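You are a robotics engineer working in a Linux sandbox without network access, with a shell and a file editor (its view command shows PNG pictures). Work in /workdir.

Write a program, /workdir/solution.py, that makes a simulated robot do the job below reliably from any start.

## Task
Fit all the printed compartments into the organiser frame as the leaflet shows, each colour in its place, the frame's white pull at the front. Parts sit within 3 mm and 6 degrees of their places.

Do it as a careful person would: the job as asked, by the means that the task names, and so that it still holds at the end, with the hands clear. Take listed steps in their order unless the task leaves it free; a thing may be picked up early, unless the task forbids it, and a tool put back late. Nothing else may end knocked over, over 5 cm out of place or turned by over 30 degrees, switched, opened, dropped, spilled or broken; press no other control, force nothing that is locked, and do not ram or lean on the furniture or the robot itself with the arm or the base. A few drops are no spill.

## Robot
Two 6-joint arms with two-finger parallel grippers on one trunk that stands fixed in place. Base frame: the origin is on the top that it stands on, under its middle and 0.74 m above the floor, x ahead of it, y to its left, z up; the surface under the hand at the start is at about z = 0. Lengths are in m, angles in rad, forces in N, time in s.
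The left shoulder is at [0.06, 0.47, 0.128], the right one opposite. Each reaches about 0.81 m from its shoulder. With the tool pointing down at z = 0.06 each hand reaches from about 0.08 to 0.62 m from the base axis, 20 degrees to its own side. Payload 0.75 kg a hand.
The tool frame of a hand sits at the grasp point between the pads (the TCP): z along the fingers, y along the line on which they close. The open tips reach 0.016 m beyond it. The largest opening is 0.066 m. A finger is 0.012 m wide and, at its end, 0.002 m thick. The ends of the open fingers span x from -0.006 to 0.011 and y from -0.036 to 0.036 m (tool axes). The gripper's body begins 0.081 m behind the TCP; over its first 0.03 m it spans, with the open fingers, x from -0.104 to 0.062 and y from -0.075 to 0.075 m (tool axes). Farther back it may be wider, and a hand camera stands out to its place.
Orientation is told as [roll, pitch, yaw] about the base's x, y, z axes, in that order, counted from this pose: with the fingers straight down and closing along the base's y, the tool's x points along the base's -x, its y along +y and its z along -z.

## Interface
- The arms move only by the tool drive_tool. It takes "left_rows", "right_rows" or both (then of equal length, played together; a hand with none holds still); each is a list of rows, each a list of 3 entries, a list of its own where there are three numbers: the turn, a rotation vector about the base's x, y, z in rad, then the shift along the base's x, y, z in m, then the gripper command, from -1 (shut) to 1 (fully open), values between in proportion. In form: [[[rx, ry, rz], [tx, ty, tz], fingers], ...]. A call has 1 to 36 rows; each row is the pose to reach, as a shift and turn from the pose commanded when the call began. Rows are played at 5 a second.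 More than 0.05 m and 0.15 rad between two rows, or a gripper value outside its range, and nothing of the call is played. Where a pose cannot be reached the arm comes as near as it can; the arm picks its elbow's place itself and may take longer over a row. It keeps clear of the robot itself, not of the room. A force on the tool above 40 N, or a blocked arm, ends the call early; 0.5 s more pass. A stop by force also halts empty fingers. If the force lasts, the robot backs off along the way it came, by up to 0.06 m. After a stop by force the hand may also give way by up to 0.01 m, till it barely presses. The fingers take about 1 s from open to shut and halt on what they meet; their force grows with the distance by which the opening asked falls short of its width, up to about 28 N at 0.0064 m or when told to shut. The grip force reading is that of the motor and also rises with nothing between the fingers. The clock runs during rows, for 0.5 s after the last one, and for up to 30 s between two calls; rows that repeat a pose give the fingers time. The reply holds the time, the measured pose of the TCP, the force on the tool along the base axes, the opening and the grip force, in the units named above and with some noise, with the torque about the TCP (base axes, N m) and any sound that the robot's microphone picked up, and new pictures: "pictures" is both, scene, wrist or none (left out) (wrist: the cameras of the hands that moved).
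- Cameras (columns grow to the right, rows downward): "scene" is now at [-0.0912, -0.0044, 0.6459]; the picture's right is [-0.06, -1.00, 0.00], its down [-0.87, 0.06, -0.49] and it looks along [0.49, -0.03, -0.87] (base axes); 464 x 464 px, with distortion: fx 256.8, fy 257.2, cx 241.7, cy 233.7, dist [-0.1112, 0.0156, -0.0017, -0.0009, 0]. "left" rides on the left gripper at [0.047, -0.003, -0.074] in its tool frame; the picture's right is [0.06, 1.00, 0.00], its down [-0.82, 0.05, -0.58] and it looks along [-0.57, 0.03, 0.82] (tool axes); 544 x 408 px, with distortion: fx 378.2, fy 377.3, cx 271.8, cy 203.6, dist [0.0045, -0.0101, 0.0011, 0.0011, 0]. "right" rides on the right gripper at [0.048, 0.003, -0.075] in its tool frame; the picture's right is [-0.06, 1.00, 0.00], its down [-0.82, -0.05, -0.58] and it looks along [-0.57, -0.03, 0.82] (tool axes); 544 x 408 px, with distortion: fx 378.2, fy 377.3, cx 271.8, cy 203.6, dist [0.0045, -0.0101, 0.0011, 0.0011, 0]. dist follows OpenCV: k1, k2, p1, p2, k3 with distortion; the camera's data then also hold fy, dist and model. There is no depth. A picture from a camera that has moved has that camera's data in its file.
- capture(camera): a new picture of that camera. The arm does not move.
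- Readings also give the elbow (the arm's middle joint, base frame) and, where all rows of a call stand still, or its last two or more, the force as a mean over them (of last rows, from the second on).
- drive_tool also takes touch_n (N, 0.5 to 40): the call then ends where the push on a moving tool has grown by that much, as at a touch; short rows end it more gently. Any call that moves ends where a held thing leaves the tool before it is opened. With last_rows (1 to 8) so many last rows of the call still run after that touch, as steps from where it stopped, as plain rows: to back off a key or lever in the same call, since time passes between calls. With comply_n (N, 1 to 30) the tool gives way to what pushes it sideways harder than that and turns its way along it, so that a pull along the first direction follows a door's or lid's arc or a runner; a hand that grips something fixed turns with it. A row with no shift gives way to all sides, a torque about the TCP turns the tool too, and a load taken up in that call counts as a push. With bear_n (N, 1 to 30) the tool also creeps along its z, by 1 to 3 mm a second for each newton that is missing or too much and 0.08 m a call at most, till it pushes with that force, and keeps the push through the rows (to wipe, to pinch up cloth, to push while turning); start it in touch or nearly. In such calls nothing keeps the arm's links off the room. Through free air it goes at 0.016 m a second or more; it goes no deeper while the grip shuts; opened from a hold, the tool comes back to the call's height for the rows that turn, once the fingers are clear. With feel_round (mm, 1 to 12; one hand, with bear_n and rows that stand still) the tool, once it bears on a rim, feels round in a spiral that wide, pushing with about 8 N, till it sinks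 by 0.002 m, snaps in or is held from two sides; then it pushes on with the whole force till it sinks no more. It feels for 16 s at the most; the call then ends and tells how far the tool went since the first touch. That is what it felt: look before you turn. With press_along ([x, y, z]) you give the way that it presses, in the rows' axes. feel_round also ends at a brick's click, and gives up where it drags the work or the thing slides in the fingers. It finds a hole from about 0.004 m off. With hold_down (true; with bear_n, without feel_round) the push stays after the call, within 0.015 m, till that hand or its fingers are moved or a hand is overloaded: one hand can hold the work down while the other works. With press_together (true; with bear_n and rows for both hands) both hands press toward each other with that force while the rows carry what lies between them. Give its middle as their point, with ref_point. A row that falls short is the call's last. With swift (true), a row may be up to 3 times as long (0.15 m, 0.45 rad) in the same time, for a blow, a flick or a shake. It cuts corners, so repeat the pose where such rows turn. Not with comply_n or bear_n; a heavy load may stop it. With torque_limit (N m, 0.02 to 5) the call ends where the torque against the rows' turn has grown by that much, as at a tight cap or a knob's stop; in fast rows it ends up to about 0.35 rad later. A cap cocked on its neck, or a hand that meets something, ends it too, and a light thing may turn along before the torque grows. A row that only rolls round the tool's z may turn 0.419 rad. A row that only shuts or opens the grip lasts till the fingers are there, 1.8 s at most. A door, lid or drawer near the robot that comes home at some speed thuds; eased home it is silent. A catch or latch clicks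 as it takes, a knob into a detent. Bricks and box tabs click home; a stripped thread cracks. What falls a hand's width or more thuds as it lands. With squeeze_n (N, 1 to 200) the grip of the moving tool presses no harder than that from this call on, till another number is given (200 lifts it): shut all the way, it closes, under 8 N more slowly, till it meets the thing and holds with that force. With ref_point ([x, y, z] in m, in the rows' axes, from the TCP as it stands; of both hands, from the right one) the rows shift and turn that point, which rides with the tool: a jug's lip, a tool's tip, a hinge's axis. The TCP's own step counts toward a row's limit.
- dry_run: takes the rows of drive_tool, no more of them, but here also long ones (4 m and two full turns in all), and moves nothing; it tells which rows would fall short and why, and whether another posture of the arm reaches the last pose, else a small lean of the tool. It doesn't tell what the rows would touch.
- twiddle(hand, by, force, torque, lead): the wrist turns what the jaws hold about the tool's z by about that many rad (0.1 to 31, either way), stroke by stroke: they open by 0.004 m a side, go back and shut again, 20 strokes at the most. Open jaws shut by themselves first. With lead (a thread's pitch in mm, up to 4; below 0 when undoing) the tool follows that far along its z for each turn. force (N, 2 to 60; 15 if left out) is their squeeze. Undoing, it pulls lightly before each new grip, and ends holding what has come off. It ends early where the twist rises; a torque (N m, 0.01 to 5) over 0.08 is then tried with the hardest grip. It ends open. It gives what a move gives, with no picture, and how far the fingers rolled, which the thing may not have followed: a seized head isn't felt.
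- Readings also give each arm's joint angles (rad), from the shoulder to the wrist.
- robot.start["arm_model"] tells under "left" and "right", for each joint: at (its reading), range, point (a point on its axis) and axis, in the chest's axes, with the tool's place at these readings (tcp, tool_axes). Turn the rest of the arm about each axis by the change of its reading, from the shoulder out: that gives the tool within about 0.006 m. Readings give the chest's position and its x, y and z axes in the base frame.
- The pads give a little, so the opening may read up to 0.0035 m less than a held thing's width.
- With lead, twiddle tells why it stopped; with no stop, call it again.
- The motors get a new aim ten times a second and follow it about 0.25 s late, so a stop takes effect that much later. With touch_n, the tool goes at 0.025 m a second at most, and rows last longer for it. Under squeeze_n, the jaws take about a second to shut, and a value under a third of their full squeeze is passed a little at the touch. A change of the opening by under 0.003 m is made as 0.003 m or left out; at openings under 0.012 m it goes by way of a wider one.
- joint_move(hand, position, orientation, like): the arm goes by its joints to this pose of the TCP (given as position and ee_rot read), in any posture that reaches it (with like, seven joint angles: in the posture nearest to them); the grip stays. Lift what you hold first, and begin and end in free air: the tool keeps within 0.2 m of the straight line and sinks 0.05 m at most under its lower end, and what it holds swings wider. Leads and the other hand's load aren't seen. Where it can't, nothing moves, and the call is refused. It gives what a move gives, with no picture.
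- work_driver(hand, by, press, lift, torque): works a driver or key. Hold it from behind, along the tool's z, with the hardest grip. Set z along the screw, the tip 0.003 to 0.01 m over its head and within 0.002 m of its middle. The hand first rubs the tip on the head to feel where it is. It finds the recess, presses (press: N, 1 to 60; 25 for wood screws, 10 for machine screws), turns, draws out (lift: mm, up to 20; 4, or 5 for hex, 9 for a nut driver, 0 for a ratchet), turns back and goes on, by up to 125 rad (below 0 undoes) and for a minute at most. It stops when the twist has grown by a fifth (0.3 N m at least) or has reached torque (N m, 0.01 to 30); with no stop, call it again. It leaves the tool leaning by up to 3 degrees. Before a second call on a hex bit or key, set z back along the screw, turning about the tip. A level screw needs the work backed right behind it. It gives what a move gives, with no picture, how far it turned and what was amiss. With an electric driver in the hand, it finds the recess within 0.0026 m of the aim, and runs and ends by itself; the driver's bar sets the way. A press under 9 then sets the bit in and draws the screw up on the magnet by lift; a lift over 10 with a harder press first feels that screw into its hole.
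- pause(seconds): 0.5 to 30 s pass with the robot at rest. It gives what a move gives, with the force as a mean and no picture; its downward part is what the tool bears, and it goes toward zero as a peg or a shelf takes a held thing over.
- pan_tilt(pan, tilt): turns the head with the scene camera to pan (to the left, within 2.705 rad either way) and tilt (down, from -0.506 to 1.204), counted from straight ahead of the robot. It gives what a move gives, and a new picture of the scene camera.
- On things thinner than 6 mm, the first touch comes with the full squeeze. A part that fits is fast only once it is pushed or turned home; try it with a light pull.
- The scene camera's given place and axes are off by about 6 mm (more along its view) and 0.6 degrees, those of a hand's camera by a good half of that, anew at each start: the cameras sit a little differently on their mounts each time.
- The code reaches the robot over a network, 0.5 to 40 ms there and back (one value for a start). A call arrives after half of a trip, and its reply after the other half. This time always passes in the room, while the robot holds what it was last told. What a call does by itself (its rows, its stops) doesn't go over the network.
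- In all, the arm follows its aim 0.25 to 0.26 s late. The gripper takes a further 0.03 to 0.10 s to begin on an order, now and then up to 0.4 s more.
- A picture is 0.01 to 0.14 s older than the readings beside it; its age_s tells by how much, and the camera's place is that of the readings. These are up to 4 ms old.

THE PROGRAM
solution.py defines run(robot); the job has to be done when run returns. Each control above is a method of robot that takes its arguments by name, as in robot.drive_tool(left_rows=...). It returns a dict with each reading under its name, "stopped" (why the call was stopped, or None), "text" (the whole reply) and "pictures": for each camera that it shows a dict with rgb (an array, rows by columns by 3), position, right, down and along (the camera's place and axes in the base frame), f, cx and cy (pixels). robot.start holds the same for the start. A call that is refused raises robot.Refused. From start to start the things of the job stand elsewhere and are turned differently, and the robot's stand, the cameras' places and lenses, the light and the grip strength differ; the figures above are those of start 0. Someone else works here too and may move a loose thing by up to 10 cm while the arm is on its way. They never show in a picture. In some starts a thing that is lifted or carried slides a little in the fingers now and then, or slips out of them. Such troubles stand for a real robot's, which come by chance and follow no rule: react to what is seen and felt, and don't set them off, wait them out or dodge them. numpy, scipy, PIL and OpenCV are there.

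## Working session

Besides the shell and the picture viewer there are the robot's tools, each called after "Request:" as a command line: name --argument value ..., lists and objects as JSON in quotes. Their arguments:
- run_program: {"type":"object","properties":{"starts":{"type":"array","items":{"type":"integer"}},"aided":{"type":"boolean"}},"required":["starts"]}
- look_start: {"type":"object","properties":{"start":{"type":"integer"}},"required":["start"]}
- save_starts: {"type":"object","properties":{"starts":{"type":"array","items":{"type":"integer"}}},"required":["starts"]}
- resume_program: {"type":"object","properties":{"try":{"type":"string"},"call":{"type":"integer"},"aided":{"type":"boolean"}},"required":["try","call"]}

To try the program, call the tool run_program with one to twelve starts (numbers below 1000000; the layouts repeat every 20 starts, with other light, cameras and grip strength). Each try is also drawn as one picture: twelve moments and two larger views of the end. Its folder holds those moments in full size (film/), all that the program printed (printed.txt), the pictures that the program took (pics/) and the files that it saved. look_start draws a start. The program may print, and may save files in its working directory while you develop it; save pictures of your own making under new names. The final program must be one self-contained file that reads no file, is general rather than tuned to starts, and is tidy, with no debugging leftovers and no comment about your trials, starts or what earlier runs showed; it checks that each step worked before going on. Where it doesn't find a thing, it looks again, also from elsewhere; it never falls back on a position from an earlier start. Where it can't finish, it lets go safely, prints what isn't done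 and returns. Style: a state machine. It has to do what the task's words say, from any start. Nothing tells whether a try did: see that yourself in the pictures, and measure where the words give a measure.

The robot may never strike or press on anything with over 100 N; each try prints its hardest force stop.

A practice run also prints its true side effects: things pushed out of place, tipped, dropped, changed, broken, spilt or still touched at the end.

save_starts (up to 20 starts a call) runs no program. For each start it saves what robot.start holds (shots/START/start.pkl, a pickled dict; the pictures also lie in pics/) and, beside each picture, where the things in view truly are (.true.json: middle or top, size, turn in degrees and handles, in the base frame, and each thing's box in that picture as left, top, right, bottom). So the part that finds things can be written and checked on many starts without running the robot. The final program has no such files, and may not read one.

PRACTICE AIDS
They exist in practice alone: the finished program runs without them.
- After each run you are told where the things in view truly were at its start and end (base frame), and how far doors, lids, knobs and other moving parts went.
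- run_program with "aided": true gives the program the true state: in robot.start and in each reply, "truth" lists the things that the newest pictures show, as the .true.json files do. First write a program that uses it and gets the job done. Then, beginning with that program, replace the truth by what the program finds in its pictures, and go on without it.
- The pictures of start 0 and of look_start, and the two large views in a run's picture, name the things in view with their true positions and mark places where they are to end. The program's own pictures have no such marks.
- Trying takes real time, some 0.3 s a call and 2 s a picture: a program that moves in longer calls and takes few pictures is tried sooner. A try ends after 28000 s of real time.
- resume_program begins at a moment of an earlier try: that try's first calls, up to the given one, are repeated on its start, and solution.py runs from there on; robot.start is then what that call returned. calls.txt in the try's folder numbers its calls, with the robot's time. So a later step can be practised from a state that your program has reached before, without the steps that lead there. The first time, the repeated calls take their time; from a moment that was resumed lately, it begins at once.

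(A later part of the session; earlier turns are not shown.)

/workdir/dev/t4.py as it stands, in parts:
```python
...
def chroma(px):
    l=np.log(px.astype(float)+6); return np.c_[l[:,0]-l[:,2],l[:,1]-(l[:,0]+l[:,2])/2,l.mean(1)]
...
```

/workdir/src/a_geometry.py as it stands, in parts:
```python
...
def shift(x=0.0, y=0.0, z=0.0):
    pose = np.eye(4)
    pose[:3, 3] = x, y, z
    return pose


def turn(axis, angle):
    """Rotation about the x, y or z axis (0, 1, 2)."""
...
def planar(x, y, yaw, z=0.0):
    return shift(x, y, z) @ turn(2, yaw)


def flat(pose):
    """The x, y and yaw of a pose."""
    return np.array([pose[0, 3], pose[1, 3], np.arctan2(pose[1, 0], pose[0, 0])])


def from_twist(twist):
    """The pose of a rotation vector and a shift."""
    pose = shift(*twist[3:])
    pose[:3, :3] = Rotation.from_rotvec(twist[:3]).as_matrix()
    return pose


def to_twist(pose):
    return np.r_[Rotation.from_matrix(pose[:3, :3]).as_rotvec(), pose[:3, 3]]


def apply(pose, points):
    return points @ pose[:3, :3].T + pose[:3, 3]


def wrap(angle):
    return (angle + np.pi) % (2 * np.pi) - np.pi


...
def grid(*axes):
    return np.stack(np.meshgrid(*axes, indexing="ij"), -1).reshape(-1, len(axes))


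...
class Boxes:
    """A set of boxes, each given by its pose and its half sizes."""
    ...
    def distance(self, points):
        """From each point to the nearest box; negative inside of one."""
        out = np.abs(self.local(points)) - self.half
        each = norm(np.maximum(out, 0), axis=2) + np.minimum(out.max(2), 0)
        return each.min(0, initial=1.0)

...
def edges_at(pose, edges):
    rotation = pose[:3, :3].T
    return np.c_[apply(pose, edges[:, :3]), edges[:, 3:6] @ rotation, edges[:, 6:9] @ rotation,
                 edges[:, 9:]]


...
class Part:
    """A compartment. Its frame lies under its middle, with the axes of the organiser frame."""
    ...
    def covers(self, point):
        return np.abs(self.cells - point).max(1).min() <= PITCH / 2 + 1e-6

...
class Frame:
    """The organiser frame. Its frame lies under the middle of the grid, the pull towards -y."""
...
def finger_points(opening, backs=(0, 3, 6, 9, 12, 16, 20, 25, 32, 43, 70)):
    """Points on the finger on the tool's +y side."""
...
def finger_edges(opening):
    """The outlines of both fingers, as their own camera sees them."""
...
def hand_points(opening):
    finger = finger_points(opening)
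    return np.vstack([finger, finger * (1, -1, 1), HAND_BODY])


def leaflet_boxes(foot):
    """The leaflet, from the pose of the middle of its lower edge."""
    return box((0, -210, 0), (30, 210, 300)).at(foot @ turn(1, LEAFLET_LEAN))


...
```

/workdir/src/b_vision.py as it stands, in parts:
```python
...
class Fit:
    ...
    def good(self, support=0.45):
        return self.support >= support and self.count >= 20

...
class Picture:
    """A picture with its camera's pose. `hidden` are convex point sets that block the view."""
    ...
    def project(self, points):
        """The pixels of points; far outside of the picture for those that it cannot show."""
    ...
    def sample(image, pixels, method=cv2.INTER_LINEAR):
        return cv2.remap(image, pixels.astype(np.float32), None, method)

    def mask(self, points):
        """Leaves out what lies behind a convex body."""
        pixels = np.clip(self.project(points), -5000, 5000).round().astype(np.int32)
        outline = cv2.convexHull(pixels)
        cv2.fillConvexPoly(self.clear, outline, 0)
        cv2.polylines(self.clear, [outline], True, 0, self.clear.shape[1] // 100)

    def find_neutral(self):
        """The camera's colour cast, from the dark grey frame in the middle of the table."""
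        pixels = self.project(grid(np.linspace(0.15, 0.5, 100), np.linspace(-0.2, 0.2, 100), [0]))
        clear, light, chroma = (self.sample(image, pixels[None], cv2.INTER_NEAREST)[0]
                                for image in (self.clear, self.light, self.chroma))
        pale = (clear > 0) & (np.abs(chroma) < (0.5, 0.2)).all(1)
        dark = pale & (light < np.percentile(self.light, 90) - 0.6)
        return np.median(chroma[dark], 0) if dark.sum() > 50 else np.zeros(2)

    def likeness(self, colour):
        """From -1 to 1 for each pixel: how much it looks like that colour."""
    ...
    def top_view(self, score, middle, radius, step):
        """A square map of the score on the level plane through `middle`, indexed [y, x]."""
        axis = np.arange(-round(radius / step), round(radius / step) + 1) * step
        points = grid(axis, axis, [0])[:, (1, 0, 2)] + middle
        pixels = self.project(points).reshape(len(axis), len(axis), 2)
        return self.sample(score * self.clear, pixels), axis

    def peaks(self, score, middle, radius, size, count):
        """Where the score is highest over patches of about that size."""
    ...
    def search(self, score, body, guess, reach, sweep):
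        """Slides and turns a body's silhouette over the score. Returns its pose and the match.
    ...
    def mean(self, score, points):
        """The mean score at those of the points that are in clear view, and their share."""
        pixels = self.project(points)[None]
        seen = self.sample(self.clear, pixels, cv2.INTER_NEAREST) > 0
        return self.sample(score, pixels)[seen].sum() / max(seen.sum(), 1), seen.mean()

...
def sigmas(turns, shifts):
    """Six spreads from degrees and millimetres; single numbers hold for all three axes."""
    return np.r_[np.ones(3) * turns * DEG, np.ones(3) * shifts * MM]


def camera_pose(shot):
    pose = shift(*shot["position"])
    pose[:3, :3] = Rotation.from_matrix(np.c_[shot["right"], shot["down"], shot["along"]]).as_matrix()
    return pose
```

```bash
cd /workdir/src && cat > c_arm.py <<'E'


# -------------------------------------------------------------------------------------- arms

UPPER_ARM = np.array([0.05955, 0, 0.3])
FOREARM = 0.3
WRIST_TO_TCP = 0.1997
FLANGE = turn(1, np.pi / 2)
JOINT_LOW = np.array([-2.0, -1.7, 0.4, -2.9, 0.2, -3.0])
JOINT_HIGH = np.array([2.0, 1.2, 3.0, 2.9, 2.15, 3.0])
JOINT_RESERVE = np.array([0.1, 0.03, 0.15, 0.1, 0.1, 0.17])  # kept free for corrections
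MAX_ROWS = 36


class Setback(Exception):
    """A step did not work out; the job goes on from a new survey."""


class Arm:
    """One arm: its kinematics, what the pictures tell of its errors, and its motions."""

    def __init__(self, robot, name):
        self.robot, self.name = robot, name
        self.side = 1 if name == "left" else -1
        self.shoulder = np.array([0.06, 0.47 * self.side, 0.128])
        self.read(robot.start)
        self.restart()
        self.mount = inv(self.reading) @ camera_pose(robot.start["pictures"][name])
        self.calibrated = False
        self.neutral = None
        self.opening = FULL_OPENING
        self.bias = None  # from the head camera's view of the frame to this hand's view of it
        # Kalman filter of the joints' zero errors and of the places of the things seen.
        self.estimate = np.zeros(6)
        self.covariance = np.diag(np.square(np.array([1, 1.5, 1.5, 2, 2, 3]) * DEG))
        self.landmarks = {}

    def links(self, joints):
        """The poses of the elbow, the wrist and the tool."""
        elbow = shift(*self.shoulder) @ turn(2, joints[0]) @ turn(1, joints[1]) @ shift(*UPPER_ARM)
        wrist = elbow @ turn(1, joints[2] - np.pi / 2) @ shift(FOREARM)
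        tool = wrist @ turn(0, joints[3]) @ turn(1, joints[4]) @ turn(0, joints[5])
        return elbow, wrist, tool @ shift(WRIST_TO_TCP) @ FLANGE

    def forward(self, joints):
        return self.links(joints)[2]

    def inverse(self, pose):
        """The joints for a pose; beyond the reach, those of the stretched arm."""
        x, y, z = pose[:3, 3] - WRIST_TO_TCP * pose[:3, 2] - self.shoulder
        upper, crank = norm(UPPER_ARM), np.arctan2(UPPER_ARM[0], UPPER_ARM[2])
        span = np.clip(norm((x, y, z)), 0.05, upper + FOREARM - 1e-6)
        swing = np.arctan2(y, x)
        lift = (np.arctan2(np.hypot(x, y), z) - crank
                - np.arccos((upper ** 2 + span ** 2 - FOREARM ** 2) / (2 * upper * span)))
        bend = (np.pi + crank
                - np.arccos((upper ** 2 + FOREARM ** 2 - span ** 2) / (2 * upper * FOREARM)))
        rest = (turn(2, swing) @ turn(1, lift + bend - np.pi / 2)).T[:3, :3] @ (pose @ FLANGE.T)[:3, :3]
        return np.array([swing, lift, bend, np.arctan2(rest[1, 0], -rest[2, 0]),
                         np.arccos(np.clip(rest[0, 0], -1, 1)), np.arctan2(rest[0, 1], rest[0, 2])])

    @property
    def pose(self):
        """Where the tool truly is, as far as is known."""
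        return self.forward(self.joints + self.estimate[:6])

    def solve(self, pose):
        """The joint readings that bring the tool to a pose."""
        return self.inverse(pose) - self.estimate[:6]

    def reaches(self, *poses, reserve=1.0):
        joints = np.array([self.solve(pose) for pose in poses])
        return bool(((joints > JOINT_LOW + reserve * JOINT_RESERVE)
                     & (joints < JOINT_HIGH - reserve * JOINT_RESERVE)).all())

    def learn(self, thing, seen, level):
        """Improves the joints' zero errors by the sight of a thing that stands at that level."""
        relative = inv(self.pose) @ seen
        if thing not in self.landmarks:
            self.landmarks[thing] = len(self.estimate)
            self.estimate = np.r_[self.estimate, flat(seen)]
            self.covariance = np.pad(self.covariance, (0, 3))
            self.covariance[-3:, -3:] = np.eye(3)
        place = self.landmarks[thing] + np.arange(3)

        def miss(state):
            sight = self.forward(self.joints + state[:6]) @ relative
            return to_twist(inv(planar(*state[place], level)) @ sight)

        for moved in (False, True):
            if moved:
                self.estimate[place] = flat(seen)
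                self.covariance[place] = self.covariance[:, place] = 0
                self.covariance[place, place] = 1
            error = miss(self.estimate)
            slopes = np.zeros((6, len(self.estimate)))
            for k in np.r_[:6, place]:
                slopes[:, k] = (miss(self.estimate + 1e-5 * np.eye(slopes.shape[1])[k]) - error) / 1e-5
            spread = inv(slopes @ self.covariance @ slopes.T + np.diag(sigmas(0.4, 1.3) ** 2))
            if error @ spread @ error < 25:
                gain = self.covariance @ slopes.T @ spread
                self.estimate -= gain @ error
                self.covariance -= gain @ slopes @ self.covariance
                break
        return self.pose @ relative

    def read(self, reply):
        self.reading = shift(*reply[self.name + "_position"])
        self.reading[:3, :3] = Rotation.from_euler("xyz", reply[self.name + "_ee_rot"]).as_matrix()
        self.reading = self.reading @ DOWN
        self.joints = self.inverse(self.reading)
        self.width = reply[self.name + "_width"]

    def restart(self):
        """Takes the present pose as the commanded one."""
        self.command = self.reading
        self.aim = self.joints  # the command without its lead against friction
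        self.lead = np.zeros(6)  # from -1 to 1: the way that each joint went last
        self.trail = np.zeros(3), np.eye(4)  # how far the tool rests off its aim

    def between(self, start, end, count):
        """Joints along a straight way of the wrist, on which a held thing stays level."""
        a, b = (self.forward(joints) @ shift(z=-WRIST_TO_TCP) for joints in (start, end))
        yaw = (end - start) @ (1, 0, 0, 0, 0, -1)
        rest = to_twist(turn(2, -yaw) @ b @ inv(a)) * (1, 1, 1, 0, 0, 0)
        for share in np.arange(1, count + 1) / count:
            pose = turn(2, share * yaw) @ from_twist(share * rest) @ a
            pose[:3, 3] = a[:3, 3] + share * (b - a)[:3, 3]
            joints = self.inverse(pose @ shift(z=WRIST_TO_TCP))
            roll = start[5] + share * (end - start)[5]
            joints[5] = np.clip(roll + wrap(joints[5] - roll), JOINT_LOW[5], JOINT_HIGH[5])
            yield joints

    def commands(self, pose, stride):
        """The commands that lead to a pose. Each joint is led by the width of its friction."""
        goal = shift(*-self.trail[0]) @ self.forward(self.solve(pose)) @ inv(self.trail[1])
        start, end = self.aim, self.inverse(goal)
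        change = to_twist(inv(self.forward(start)) @ goal)
        rolled = abs((end - start) @ (1, 0, 0, 0, 0, -1))
        count = int(max(norm(change[3:]) / stride, max(norm(change[:3]), rolled) / 0.11)) + 1
        for joints in self.between(start, end, count):
            self.lead = np.clip(self.lead + (joints - self.aim) / 0.002, -1, 1)
            self.aim = joints
            radius = norm(self.forward(joints)[:2, 3] - self.shoulder[:2])
            friction = np.array([3, 5.5 + 16 * radius, 7.5, 3, 5, 3]) * 1e-3
            yield self.forward(joints + friction * self.lead)

    def play(self, commands, pictures="none"):
        """Sends the commands as rows, in as many calls as it takes."""
        poses = [self.command]
        for command in commands:
            last = poses[-1]
            change = to_twist(inv(last) @ command)
            count = int(max(norm(change[3:]) / 0.047, norm(change[:3]) / 0.14)) + 1
            poses += [last @ from_twist(change * (k + 1) / count) for k in range(count)]
        fingers = 2 * self.opening / FULL_OPENING - 1
        while len(poses) > 1:
            rows = []
            for pose in poses[1:MAX_ROWS + 1]:
                turned = to_twist(pose @ inv(self.command))[:3]
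                if norm(turned) > 2.8:
                    break
                rows.append([turned.tolist(), (pose - self.command)[:3, 3].tolist(), fingers])
            poses = poses[len(rows):]
            reply = self.robot.drive_tool(**{self.name + "_rows": rows},
                                          pictures=pictures if len(poses) == 1 else "none")
            self.command = poses[0]
            self.read(reply)
            if reply["stopped"] or "out of reach" in reply["text"]:
                self.restart()
                raise Setback(f"the {self.name} arm stopped: {reply['stopped'] or 'out of reach'}")
        return reply

    def move(self, *poses, stride=30 * MM, free=True, look=False):
        """Goes through the poses. `free` tells that the hand will touch nothing at the end."""
        if not self.reaches(*poses, reserve=0):
            raise Setback(f"a pose is out of the {self.name} arm's reach")
        commands = [command for pose in poses for command in self.commands(pose, stride)]
        reply = self.play(commands + commands[-1:], "wrist" if look else "none")
        if free:
            aimed = self.forward(self.aim)
            turned = inv(aimed) @ self.reading
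            turned[:3, 3] = 0
            self.trail = (self.reading - aimed)[:3, 3], turned
        return self.picture(reply) if look else None

    def settle(self, pose, tolerance=MM):
        """Goes to a pose in free air and repeats that till the readings agree."""
        for _ in range(3):
            self.move(pose, stride=10 * MM)
            miss = (self.pose - pose)[:3, 3]
            if norm(miss[:2]) < tolerance and abs(miss[2]) < 2.5 * tolerance:
                break

    def set_fingers(self, opening):
        self.opening = opening
        self.play([self.command] * 2)

    def picture(self, reply=None):
        reply = reply or self.robot.capture(camera=self.name)
        finger = finger_points(self.width, (0, 43, 62))
        hidden = [apply(self.pose, finger * (1, side, 1)) for side in (1, -1)]
        return Picture(reply["pictures"][self.name], self.pose @ self.mount, hidden, self.neutral)

    def calibrate(self):
        """Finds the camera's true place on its mount from the outlines of the fingers."""
        shot = self.robot.capture(camera=self.name)["pictures"][self.name]
        picture = Picture(shot, self.mount, neutral=np.zeros(2))
        fit = picture.fit(finger_edges(self.width), Boxes(), np.eye(4), sigmas(0, (3, 3, 4.5)))
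        if fit.good(0.55) and (fit.spread[3:] < 0.3 * MM).all():
            self.mount = inv(fit.motion) @ self.mount
            self.calibrated = True

    def outlines(self):
        """Convex point sets that together cover the arm."""
        elbow, wrist, tool = self.links(self.joints)
        ball = 45 * MM * CUBE
        spots = self.shoulder * (1, 1, 0), self.shoulder, elbow[:3, 3], wrist[:3, 3]
        return ([np.vstack([a + ball, b + ball]) for a, b in zip(spots, spots[1:])]
                + [np.vstack([apply(tool, hand_points(self.width)), wrist[:3, 3] + ball])])
E
cat > d_plan.py <<'E'


# ---------------------------------------------------------------------------------- planning

GRIP_DEPTH = 13 * MM
GRIP_OPENINGS = (66 * MM, 56 * MM)
RELEASE_OPENING = 54 * MM
PINCH_OPENING = 24 * MM
PINCH_HEIGHT = 15 * MM
CARRY_LEVEL = 80 * MM  # of the underside of a carried part
LEANS = np.array([0, 8, -8, 16, -16, 24, -24]) * DEG
FRAME_HOME = np.array([0.255, 0.0, -np.pi / 2])


def fingertips_at(x, y, z, yaw, lean=0.0):
    """The tool's pose with its fingertips at a point, leaning about the line they close on."""
    return planar(x, y, yaw, z) @ turn(1, lean) @ DOWN @ shift(*-PAD)


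def raised(pose, height):
    return shift(z=height) @ pose


def clearance(obstacles, pose, points):
    return obstacles.distance(apply(pose, points)).min()


def grip_spots(part):
    """Places and directions in which the fingers span the part's width on flat walls."""
    for yaw in np.arange(4) * np.pi / 2:
        along, across = turn(2, yaw)[:2, :2].T
        spots = {tuple(np.round(cell + offset * along, 4)) for cell in part.cells
                 for offset in np.arange(-3, 4) * 7.5 * MM}
        for spot in map(np.array, sorted(spots)):
            ends = spot - 12 * MM * along, spot + 12 * MM * along
            if all(part.covers(end) and not part.covers(end + PITCH * across)
                   and not part.covers(end - PITCH * across) for end in ends):
                yield spot, yaw, abs(spot @ along)


def release_height(part_in_slot, grip, obstacles):
    """How far above its seat the part has to be let go, for the fingers to touch nothing."""
    points = np.vstack([hand_points(2 * PART_HALF), hand_points(RELEASE_OPENING)])
    for height in np.arange(0, 30) * MM:
        if clearance(obstacles, part_in_slot @ shift(z=height) @ grip, points) > 1.2 * MM:
            return height
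    return np.inf


class Grasp:
    """A way to move a part: the tool's pose on it, the opening and the part's turn in its slot."""

    def __init__(self, cost, arm, grip, opening, symmetry):
        self.cost, self.arm, self.grip, self.opening = cost, arm, grip, opening
        self.symmetry = symmetry


def plan_grasp(arm, part, pose, slot, around_part, around_slot):
    """The best way for an arm to take a part from its pose to its slot, or None."""
    options = []
    for spot, yaw, imbalance in grip_spots(part):
        for lean in LEANS:
            grip = fingertips_at(*spot, PART_HEIGHT - GRIP_DEPTH, yaw, lean)
            if not arm.reaches(pose @ grip, raised(pose @ grip, CARRY_LEVEL - pose[2, 3])):
                continue
            for symmetry in part.symmetries:
                target = slot @ symmetry @ grip
                if arm.reaches(target, raised(target, CARRY_LEVEL - FRAME_FLOOR)):
                    rolls = np.array([arm.solve(pose @ grip)[5], arm.solve(target)[5]])
                    cost = (imbalance / MM * 0.1 + abs(lean) / DEG * 0.1
                            + 0.2 * np.ptp(rolls) + 0.15 * np.abs(rolls).sum())
                    options.append((cost, grip, symmetry))
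    best = None
    for cost, grip, symmetry in sorted(options, key=lambda option: option[0]):
        if best and cost > best.cost:
            break
        cost += release_height(slot @ symmetry, grip, around_slot) / MM * 0.08
        for opening in GRIP_OPENINGS:
            points = hand_points(opening)
            room = clearance(around_part, pose @ grip, points)
            own = clearance(part.body, grip, points)
            total = cost + max(0, 10 - room / MM) ** 2 * 0.05 + (FULL_OPENING - opening) / MM * 0.05
            if room > -4 * MM and own > 3 * MM and total < (best.cost if best else np.inf):
                best = Grasp(total, arm, grip, opening, symmetry)
    return best


def viewpoint(arm, target, distance, yaw, obstacles):
    """A pose from which the hand's camera has the target in mid-picture, near a wanted yaw."""
    points = hand_points(FULL_OPENING)
    choices = grid(np.arange(-6, 6) * 30, (0, 12, 24, -12, 35), (1, 0.8)) * (DEG, DEG, 1)
    for swing, lean, share in sorted(choices, key=lambda c: abs(c[0]) + 2 * abs(c[1]) - 4 * c[2]):
        pose = planar(*target[:2], yaw + swing, target[2]) @ turn(1, lean) @ DOWN
        pose = pose @ shift(*share * distance * np.array([0.52, 0, -0.85])) @ shift(-0.048, 0, 0.075)
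        if (arm.reaches(pose) and pose[2, 3] > CARRY_LEVEL + 15 * MM
                and clearance(obstacles, pose, points) > 25 * MM):
            return pose
    raise Setback(f"the {arm.name} hand finds no place to look from")


def plan_slide(start, obstacles):
    """Poses along which the frame slides between the obstacles to its home, pull to the front."""
    step = 5 * MM
    xs, ys = np.arange(-0.1, 0.75, step), np.arange(-0.45, 0.45, step)
    floor = grid(xs, ys, [4 * MM])
    room = np.minimum(obstacles.distance(floor), norm(floor[:, :2], axis=1) - POLE_FOOT)
    room = room.reshape(len(xs), len(ys)).astype(np.float32)
    x, y, yaw = flat(start)
    sweep = wrap(FRAME_HOME[2] - yaw)
    yaws = yaw + sweep * np.r_[np.zeros(20), np.linspace(0, 1, int(abs(sweep) / 0.06) + 2),
                               np.ones(12)]
    outline = cv2.convexHull(np.float32(np.vstack(FRAME_SHAPE)[:, :2]))[:, 0]
    moves = grid(range(-2, 3), range(-2, 3))
    total = np.full(room.shape, np.inf)
    total[round((x - xs[0]) / step), round((y - ys[0]) / step)] = 0
    origins = []
    for angle in yaws:
        footprint = np.zeros((71, 71), np.uint8)
        corners = (outline @ turn(2, angle)[:2, :2].T)[:, ::-1] / step + 35
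        cv2.fillConvexPoly(footprint, np.round(corners * 16).astype(np.int32), 1, shift=4)
        squeeze = np.maximum(15 - cv2.erode(room, footprint) / MM, 0) ** 2 * 0.02
        arrivals = np.array([np.roll(total, move, (0, 1)) + 0.1 * norm(move) ** 2 for move in moves])
        origins.append(arrivals.argmin(0))
        total = arrivals.min(0) + squeeze
    astray = np.hypot(xs[:, None] - FRAME_HOME[0], ys - FRAME_HOME[1]) / MM
    cell = np.array(np.unravel_index(np.argmin(total + 0.3 * astray), room.shape))
    way = []
    for angle, origin in zip(yaws[::-1], origins[::-1]):
        place = xs[cell[0]], ys[cell[1]], angle
        if not way or place != way[-1]:
            way.append(place)
        cell = cell - moves[origin[tuple(cell)]]
    return [planar(*place) for place in way[::-1]]


def pinch_spots():
    """Poses of the tool on the frame's wall, beside each cell of the border."""
    for k in range(4):
        a, b = np.roll(FRAME_HALF, k)
        for along in np.arange(-b + 28 * MM, b - 27 * MM, PITCH / 2):
            for yaw in (np.pi / 2, -np.pi / 2):
                for lean in LEANS[:5]:
                    grip = fingertips_at(a - 2.5 * MM, along, PINCH_HEIGHT, yaw, lean)
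                    yield turn(2, k * np.pi / 2) @ grip, abs(along) / MM * 0.01 + abs(lean) / DEG * 0.05


def plan_pinch(arms, way, contents, surroundings):
    """The arm and the grip that take the frame farthest along a way, and how many poses far."""
    open_hand, shut_hand = hand_points(PINCH_OPENING), hand_points(5 * MM)
    best = np.inf, None, None, 0
    for grip, cost in pinch_spots():
        if (clearance(contents, grip, open_hand) < 4 * MM
                or clearance(surroundings, way[0] @ grip, open_hand) < 8 * MM):
            continue
        for arm in arms:
            count, roll = 0, arm.solve(way[0] @ grip)[5]
            for pose in (place @ grip for place in way):
                last_roll, roll = roll, arm.solve(pose)[5]
                if (not arm.reaches(pose, raised(pose, 70 * MM)) or abs(roll - last_roll) > 1
                        or clearance(surroundings, pose, shut_hand) < 8 * MM):
                    break
                count += 1
            total = cost + len(way) - count + 0.1 * abs(roll)
            if count > 1 and total < best[0]:
                best = total, arm, grip, count
    return best[1:]
E
python - <<'E'
import re
s=open('/workdir/src/d_plan.py').read()
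s=s.replace("def plan_slide(start, obstacles):","def plan_slide(frame, obstacles):").replace("x, y, yaw = flat(start)","x, y, yaw = flat(frame.pose)").replace("np.vstack(FRAME_SHAPE)","np.vstack((frame.body + frame.pull).corners())")
open('/workdir/src/d_plan.py','w').write(s)
E
cat > e_scene.py <<'E'


# ------------------------------------------------------------------------------------- scene

WORK_MIDDLE = np.array([0.35, 0.0, 0.02])
WORK_RADIUS = 0.62


class Scene:
    """What is known of the things on the table, in the head camera's view of them."""

    def __init__(self):
        self.frame = Frame()
        self.parts = [Part(letter, colour) for letter, colour in STEPS]
        self.leaflet = None
        self.boards = Boxes()
        self.neutral = None

    def seated(self):
        return [part for part in self.parts if part.seated]

    def loose(self):
        return [part for part in self.parts if not part.seated]

    def contents(self):
        """The seated parts, in the frame's axes."""
        return sum((part.body.at(part.slot) for part in self.seated()), Boxes())

    def surroundings(self, but=None):
        """All that stands outside of the frame."""
        return sum((part.body.at(part.pose) for part in self.loose()
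                    if part is not but and part.pose is not None), self.leaflet + POLE + self.boards)

    def frame_model(self, pose):
        """The edges and the solids of the frame and all that is seated in it."""
        seated = self.seated()
        edges = np.vstack([self.frame.edges] + [edges_at(p.slot, p.edges) for p in seated])
        solids = sum((p.walls.at(p.slot) for p in seated), self.frame.walls)
        return edges_at(pose, edges), solids.at(pose)

    @staticmethod
    def frame_likeness(picture):
        return np.where(picture.hues == HUE["wood"], -1, 1).astype(np.float32)

    def find_frame(self, picture):
        """The frame's pose, with the pull told by its white, or None."""
        score = self.frame_likeness(picture)
        body = self.frame.body + self.contents()
        dark = np.where(picture.light < -0.6, score, -1)
        seeds = picture.peaks(dark, WORK_MIDDLE, 0.22, 0.15, 2)
        found = [picture.search(score, body, planar(*seed, 0), 0.1, np.pi / 2) for seed in seeds]
        pose, match = max(found, key=lambda pair: pair[1], default=(None, 0))
        if match < 0.55:
            return None
        choices = pose, pose @ turn(2, np.pi)
        if self.frame.pose is not None and self.seated():
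            return max(choices, key=lambda choice: choice[:3, 0] @ self.frame.pose[:3, 0])
        white = np.where(picture.hues == HUE["wood"], 0.3, 1) * np.exp(picture.light)
        pulls = [max(picture.mean(np.float32(white), apply(choice, line))[0]
                     for line in grid((-104, -101, -98, -107, -110), np.arange(-25, 26, 5), [22])
                     [:, (1, 0, 2)].reshape(5, -1, 3) * MM) for choice in choices]
        return choices[np.argmax(pulls)] if max(pulls) > 1.25 * min(pulls) else None

    def find_leaflet(self, picture):
        """Finds the lower edge of the leaflet: paper behind it, wood before it and at its sides."""
        step = 4 * MM
        middle = np.array([0.57, 0, 0])
        view, axis = picture.top_view(self.frame_likeness(picture), middle, 0.4, step)
        half = round(LEAFLET_HALF / step)
        template = -np.ones((2 * half + 17, 17), np.float32)
        template[8:-8, 8:] = 1
        response = cv2.filter2D(view, -1, template)
        response[:, np.abs(axis) > 0.12] = response[np.abs(axis) > 0.17] = -np.inf
        x, y = middle[:2] + axis[list(cv2.minMaxLoc(response)[3])]
        self.leaflet = leaflet_boxes(shift(x, y))

    def find_boards(self, picture):
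        """Finds each board as the even patch of wood that lies around its parts."""
        look = cv2.GaussianBlur(np.dstack([picture.chroma[..., 0], picture.light]), (0, 0), 0.6)
        wood = picture.hues == HUE["wood"]
        self.boards = Boxes()
        for side in (1, -1):
            places = np.array([part.pose[:3, 3] for part in self.loose()
                               if part.pose is not None and side * part.pose[1, 3] > 0.05])
            if len(places) < 2:
                continue
            middle = (places.min(0) + places.max(0)) / 2
            spots = picture.project(middle + grid(*[np.linspace(-0.1, 0.1, 40)] * 2, [0]))[None]
            bare = picture.sample(np.uint8(wood) * picture.clear, spots, cv2.INTER_NEAREST)[0] > 0
            samples = picture.sample(look, spots)[0, bare]
            usual = np.median(samples[samples[:, 1] > np.median(samples[:, 1])], 0)
            even = 2 * np.exp(-0.5 * (((look - usual) / (0.03, 0.1)) ** 2).sum(2)) - 1
            pose, _ = picture.search(np.float32(even * wood), BOARD, shift(*middle[:2]), 0.06, 0.3)
            self.boards += BOARD.at(pose)

    def level_at(self, place):
        off_boards = self.boards.items and self.boards.distance(np.r_[place[:2], 0][None])[0] > 0
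        return 0.0 if off_boards else BOARD_HEIGHT

    def find_parts(self, picture):
        """Finds the loose parts outside of the frame; the pose of one that is not found is None."""
        for points in (self.frame.body + self.frame.pull + self.contents()).at(self.frame.pose).corners():
            picture.mask(points)
        loose = sorted(self.loose(), key=lambda part: part.hue == HUE["neutral"])
        for part in loose:
            score = picture.likeness(part.colour)
            found = [picture.search(score, part.body, shift(*seed, self.level_at(seed)), 0.04,
                                    np.pi / len(part.symmetries))
                     for seed in picture.peaks(score, WORK_MIDDLE, WORK_RADIUS, PITCH, 4)]
            pose, match = max(found, key=lambda pair: pair[1], default=(None, 0))
            part.pose = pose if match > 0.4 else None
            part.match = match
            if part.pose is not None:
                for points in part.body.at(pose).corners():
                    picture.mask(points, 0)
        twins = [part for part in loose if part.colour == "yellow" and part.pose is not None]
        if len(twins) == 2 and twins[0].pose[1, 3] < twins[1].pose[1, 3]:
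            twins[0].pose, twins[1].pose = twins[1].pose, twins[0].pose

    def update(self, picture):
        """Takes in a picture of the head camera. Tells whether the frame was found."""
        self.neutral = picture.neutral
        if self.leaflet is None:
            self.find_leaflet(picture)
        for points in (self.leaflet + POLE).corners():
            picture.mask(points, 0)
        picture.keep(grid((0.08, 0.62), (-0.58, 0.58), [0]))
        pose = self.find_frame(picture)
        if pose is None:
            return False
        self.frame.pose = pose
        self.find_parts(picture)
        if not self.boards.items:
            self.find_boards(picture)
        return True
E
python - <<'E'
s=open('/workdir/src/b_vision.py').read()
a=s.index("    def mask(self, points):"); b=s.index("    def find_neutral")
s=s[:a]+'''    def silhouette(self, points, margin=0):
        """The pixels that a convex body covers."""
        outline = cv2.convexHull(np.clip(self.project(points), -5000, 5000).round().astype(np.int32))
        image = cv2.fillConvexPoly(np.zeros_like(self.clear), outline, 1)
        return cv2.polylines(image, [outline], True, 1, 2 * margin + 1)

    def mask(self, points, margin=2):
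        self.clear &= 1 - self.silhouette(points, margin)

    def keep(self, points):
        self.clear &= self.silhouette(points)

'''+s[b:]
open('/workdir/src/b_vision.py','w').write(s)
s=open('/workdir/src/e_scene.py').read()
s=s.replace("picture.keep(grid((0.08, 0.62), (-0.58, 0.58), [0]))","picture.keep(grid(np.linspace(0.08, 0.62, 5), np.linspace(-0.58, 0.58, 9), (0, 0.04)))")
open('/workdir/src/e_scene.py','w').write(s)
E
cd /workdir && cat > dev/t10.py <<'E'
import pickle,sys,time,json,glob,types
exec(''.join(open(f).read() for f in sorted(glob.glob('src/[a-e]_*.py'))))
np.set_printoptions(linewidth=200,suppress=True,precision=1)
TR=dict(zip('OTZRBWGVAYP',range(11)))
ims=[]
for s in range(20):
    d=pickle.load(open(f'shots/{s}/start.pkl','rb')); robot=types.SimpleNamespace(start=d)
    th=json.load(open(glob.glob(f'shots/{s}/pics/*scene*.true.json')[0]))['things']
    arms=[Arm(robot,h) for h in('left','right')]
    sh=d['pictures']['scene']; t=time.time()
    p=Picture(sh,camera_pose(sh),[o for a in arms for o in a.outlines()])
    sc=Scene(); ok=sc.update(p); t=time.time()-t
    f=th[0]; msg=f'{s} {ok} t{t:.1f} n{p.neutral*100}'
    im=cv2.resize(sh['rgb'],None,fx=2,fy=2,interpolation=cv2.INTER_CUBIC)
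    def dr(B,c):
        for P in B.corners(): cv2.polylines(im,[np.round((p.project(P[[1,3,7,5]])*2+.5)).astype('i4')],True,c,1)
    dr(sc.leaflet,(255,0,0))
    if ok:
        c=apply(sc.frame.pose,np.array([[0,-.006,0]]))[0]; e0=c[:2]-f['centre'][:2]
        msg+=f" frame {e0*1000} {wrap(flat(sc.frame.pose)[2]-f['yaw']*DEG)/DEG:.1f}"
        dr((sc.frame.body+sc.frame.pull).at(sc.frame.pose),(0,255,0)); dr(sc.boards,(0,0,255))
        for T,_ in sc.boards.items:
            b=min((x for x in th if 'board' in x['name']),key=lambda x:abs(x['centre'][1]-T[1,3]))
            msg+=f" B{np.round((T[:2,3]-b['centre'][:2]-e0)*1000)} {wrap(flat(T)[2]-(b['yaw']+90)*DEG)/DEG:.0f}"
        msg+=' '+' '.join(f'{l}{int(q.match*100)}' for (l,_),q in zip(STEPS,sc.parts))
        for q in sc.parts:
            if q.pose is not None: dr(q.body.at(q.pose),(255,255,255))
    print(msg); ims.append(im[200:640,120:820])
for k in range(2): cv2.imwrite(f'dev/{"ab"[k]}.png',np.vstack([np.hstack(ims[k*10+2*i:k*10+2*i+2]) for i in range(5)])[...,::-1])
E
python dev/t10.py
```

```text
0 False t0.1 n[13.   0.3]
1 False t0.1 n[ 3.1 -0.8]
2 False t0.1 n[10.3 -0.1]
3 False t0.1 n[-6.3 -0.3]
4 False t0.1 n[-16.1  -0.1]
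5 False t0.1 n[-4.2  0.7]
6 False t0.1 n[3.1 0.3]
7 False t0.1 n[-8.2  5. ]
8 False t0.1 n[-8.4 -1.7]
9 False t0.1 n[-2.4  0.6]
10 False t0.1 n[-0.  -0.3]
11 False t0.1 n[-0.7  1.7]
12 False t0.1 n[ 0.3 -0. ]
13 False t0.1 n[ 4.6 -0.2]
14 False t0.1 n[-11.6   0.9]
15 False t0.1 n[ 4.7 -0.8]
16 False t0.1 n[-6.3  1. ]
17 False t0.1 n[-6.6  1.6]
18 False t0.1 n[-1.6  0.6]
19 False t0.1 n[3.  1.9]
```

```bash
cd /workdir && sed -i 's/for points in (self.leaflet + POLE).corners():/for points in self.leaflet.corners():/' src/e_scene.py && cat > dev/tail.py <<'E'


# ---- DEV LOGGING
import pickle as _pickle, traceback as _tb, time as _time
class _Logged:
    def __init__(self, robot):
        self._r = robot; self.start = robot.start; self.Refused = robot.Refused; self.log = [("start", {}, self._pack(robot.start))]
    def _pack(self, rep):
        rep = dict(rep)
        rep["pictures"] = {k: {**v, "rgb": cv2.imencode(".png", v["rgb"])[1]} for k, v in (rep.get("pictures") or {}).items()}
        return rep
    def __getattr__(self, name):
        def call(**kw):
            rep = getattr(self._r, name)(**kw)
            self.log.append((name, kw, self._pack(rep)))
            return rep
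        return call
_run = run
def run(robot):
    r = _Logged(robot); t = _time.time()
    try:
        _run(r)
    except Exception:
        print(_tb.format_exc())
    finally:
        _pickle.dump(r.log, open("log.pkl", "wb"))
        print("real %.0f s" % (_time.time() - t))
E
cat > dev/park.py <<'E'
def run(robot):
    arms=[Arm(robot,h) for h in('left','right')]
    for a in sorted(arms,key=lambda a:-abs(a.pose[1,3])):
        a.move(shift(.27,.46*a.side,.2)@DOWN); a.calibrate()
    robot.pan_tilt(pan=0.,tilt=1.0)
    print([a.calibrated for a in arms])
E
cat src/[a-e]_*.py dev/park.py dev/tail.py > solution.py
python - <<'E'
import pickle,numpy as np
for s in range(20):
    d=pickle.load(open(f'shots/{s}/start.pkl','rb')); print(s,d['left_position'],d['right_position'],d['left_ee_rot'],d['right_ee_rot'])
E
```

```text
0 [0.288, -0.0045, 0.2112] [0.3528, -0.2938, 0.2447] [0.017, 0.009, -0.005] [-0.009, 0.011, -0.003]
1 [0.3313, 0.121, 0.2657] [0.3301, -0.1237, 0.2131] [0.014, 0.011, -0.005] [-0.012, 0.011, 0.003]
2 [0.3764, 0.1791, 0.2143] [0.3225, -0.1428, 0.2382] [0.01, 0.01, -0.003] [-0.012, 0.009, 0.005]
3 [0.3492, 0.0502, 0.212] [0.3029, -0.2878, 0.3007] [0.014, 0.01, -0.004] [-0.007, 0.012, 0.002]
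4 [0.3377, 0.1011, 0.2476] [0.301, -0.1847, 0.2886] [0.014, 0.011, -0.003] [-0.012, 0.009, 0.005]
5 [0.3471, 0.0613, 0.212] [0.3781, -0.3187, 0.214] [0.014, 0.01, -0.005] [-0.003, 0.014, 0.003]
6 [0.3422, 0.0854, 0.2531] [0.3002, -0.186, 0.2501] [0.014, 0.009, -0.005] [-0.01, 0.011, 0.003]
7 [0.3518, 0.027, 0.2109] [0.4117, -0.3404, 0.2532] [0.016, 0.01, -0.004] [-0.007, 0.014, 0.002]
8 [0.3262, 0.1345, 0.2435] [0.3154, -0.1569, 0.2133] [0.012, 0.009, -0.004] [-0.012, 0.01, 0.007]
9 [0.3466, 0.059, 0.2117] [0.3398, -0.2423, 0.2536] [0.014, 0.01, -0.006] [-0.009, 0.01, 0.005]
10 [0.3954, 0.4711, 0.2035] [0.3308, -0.3695, 0.3252] [-0.002, 0.014, 0.002] [-0.003, 0.01, 0.0]
11 [0.3782, 0.1751, 0.2126] [0.3344, -0.1129, 0.2126] [0.011, 0.012, -0.004] [-0.012, 0.011, 0.003]
12 [0.3074, 0.1736, 0.2585] [0.326, -0.1321, 0.2131] [0.012, 0.009, -0.004] [-0.01, 0.011, 0.007]
13 [0.3417, 0.0831, 0.212] [0.316, -0.1572, 0.239] [0.014, 0.012, -0.005] [-0.01, 0.009, 0.005]
14 [0.3311, 0.1206, 0.2132] [0.3145, -0.1592, 0.2709] [0.012, 0.009, -0.003] [-0.008, 0.01, 0.009]
15 [0.3731, 0.1857, 0.2129] [0.3781, -0.1752, 0.2128] [0.01, 0.012, -0.004] [-0.012, 0.009, 0.004]
16 [0.346, 0.0654, 0.2359] [0.3079, -0.2836, 0.3417] [0.012, 0.011, -0.005] [-0.009, 0.008, 0.002]
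17 [0.3293, 0.1253, 0.2126] [0.3381, -0.1002, 0.2129] [0.012, 0.011, -0.004] [-0.012, 0.009, 0.003]
18 [0.344, 0.0771, 0.2134] [0.2977, -0.1902, 0.2898] [0.014, 0.009, -0.004] [-0.009, 0.009, 0.005]
19 [0.2876, 0.0176, 0.212] [0.3884, -0.3175, 0.2683] [0.014, 0.007, -0.005] [-0.005, 0.014, 0.004]
```

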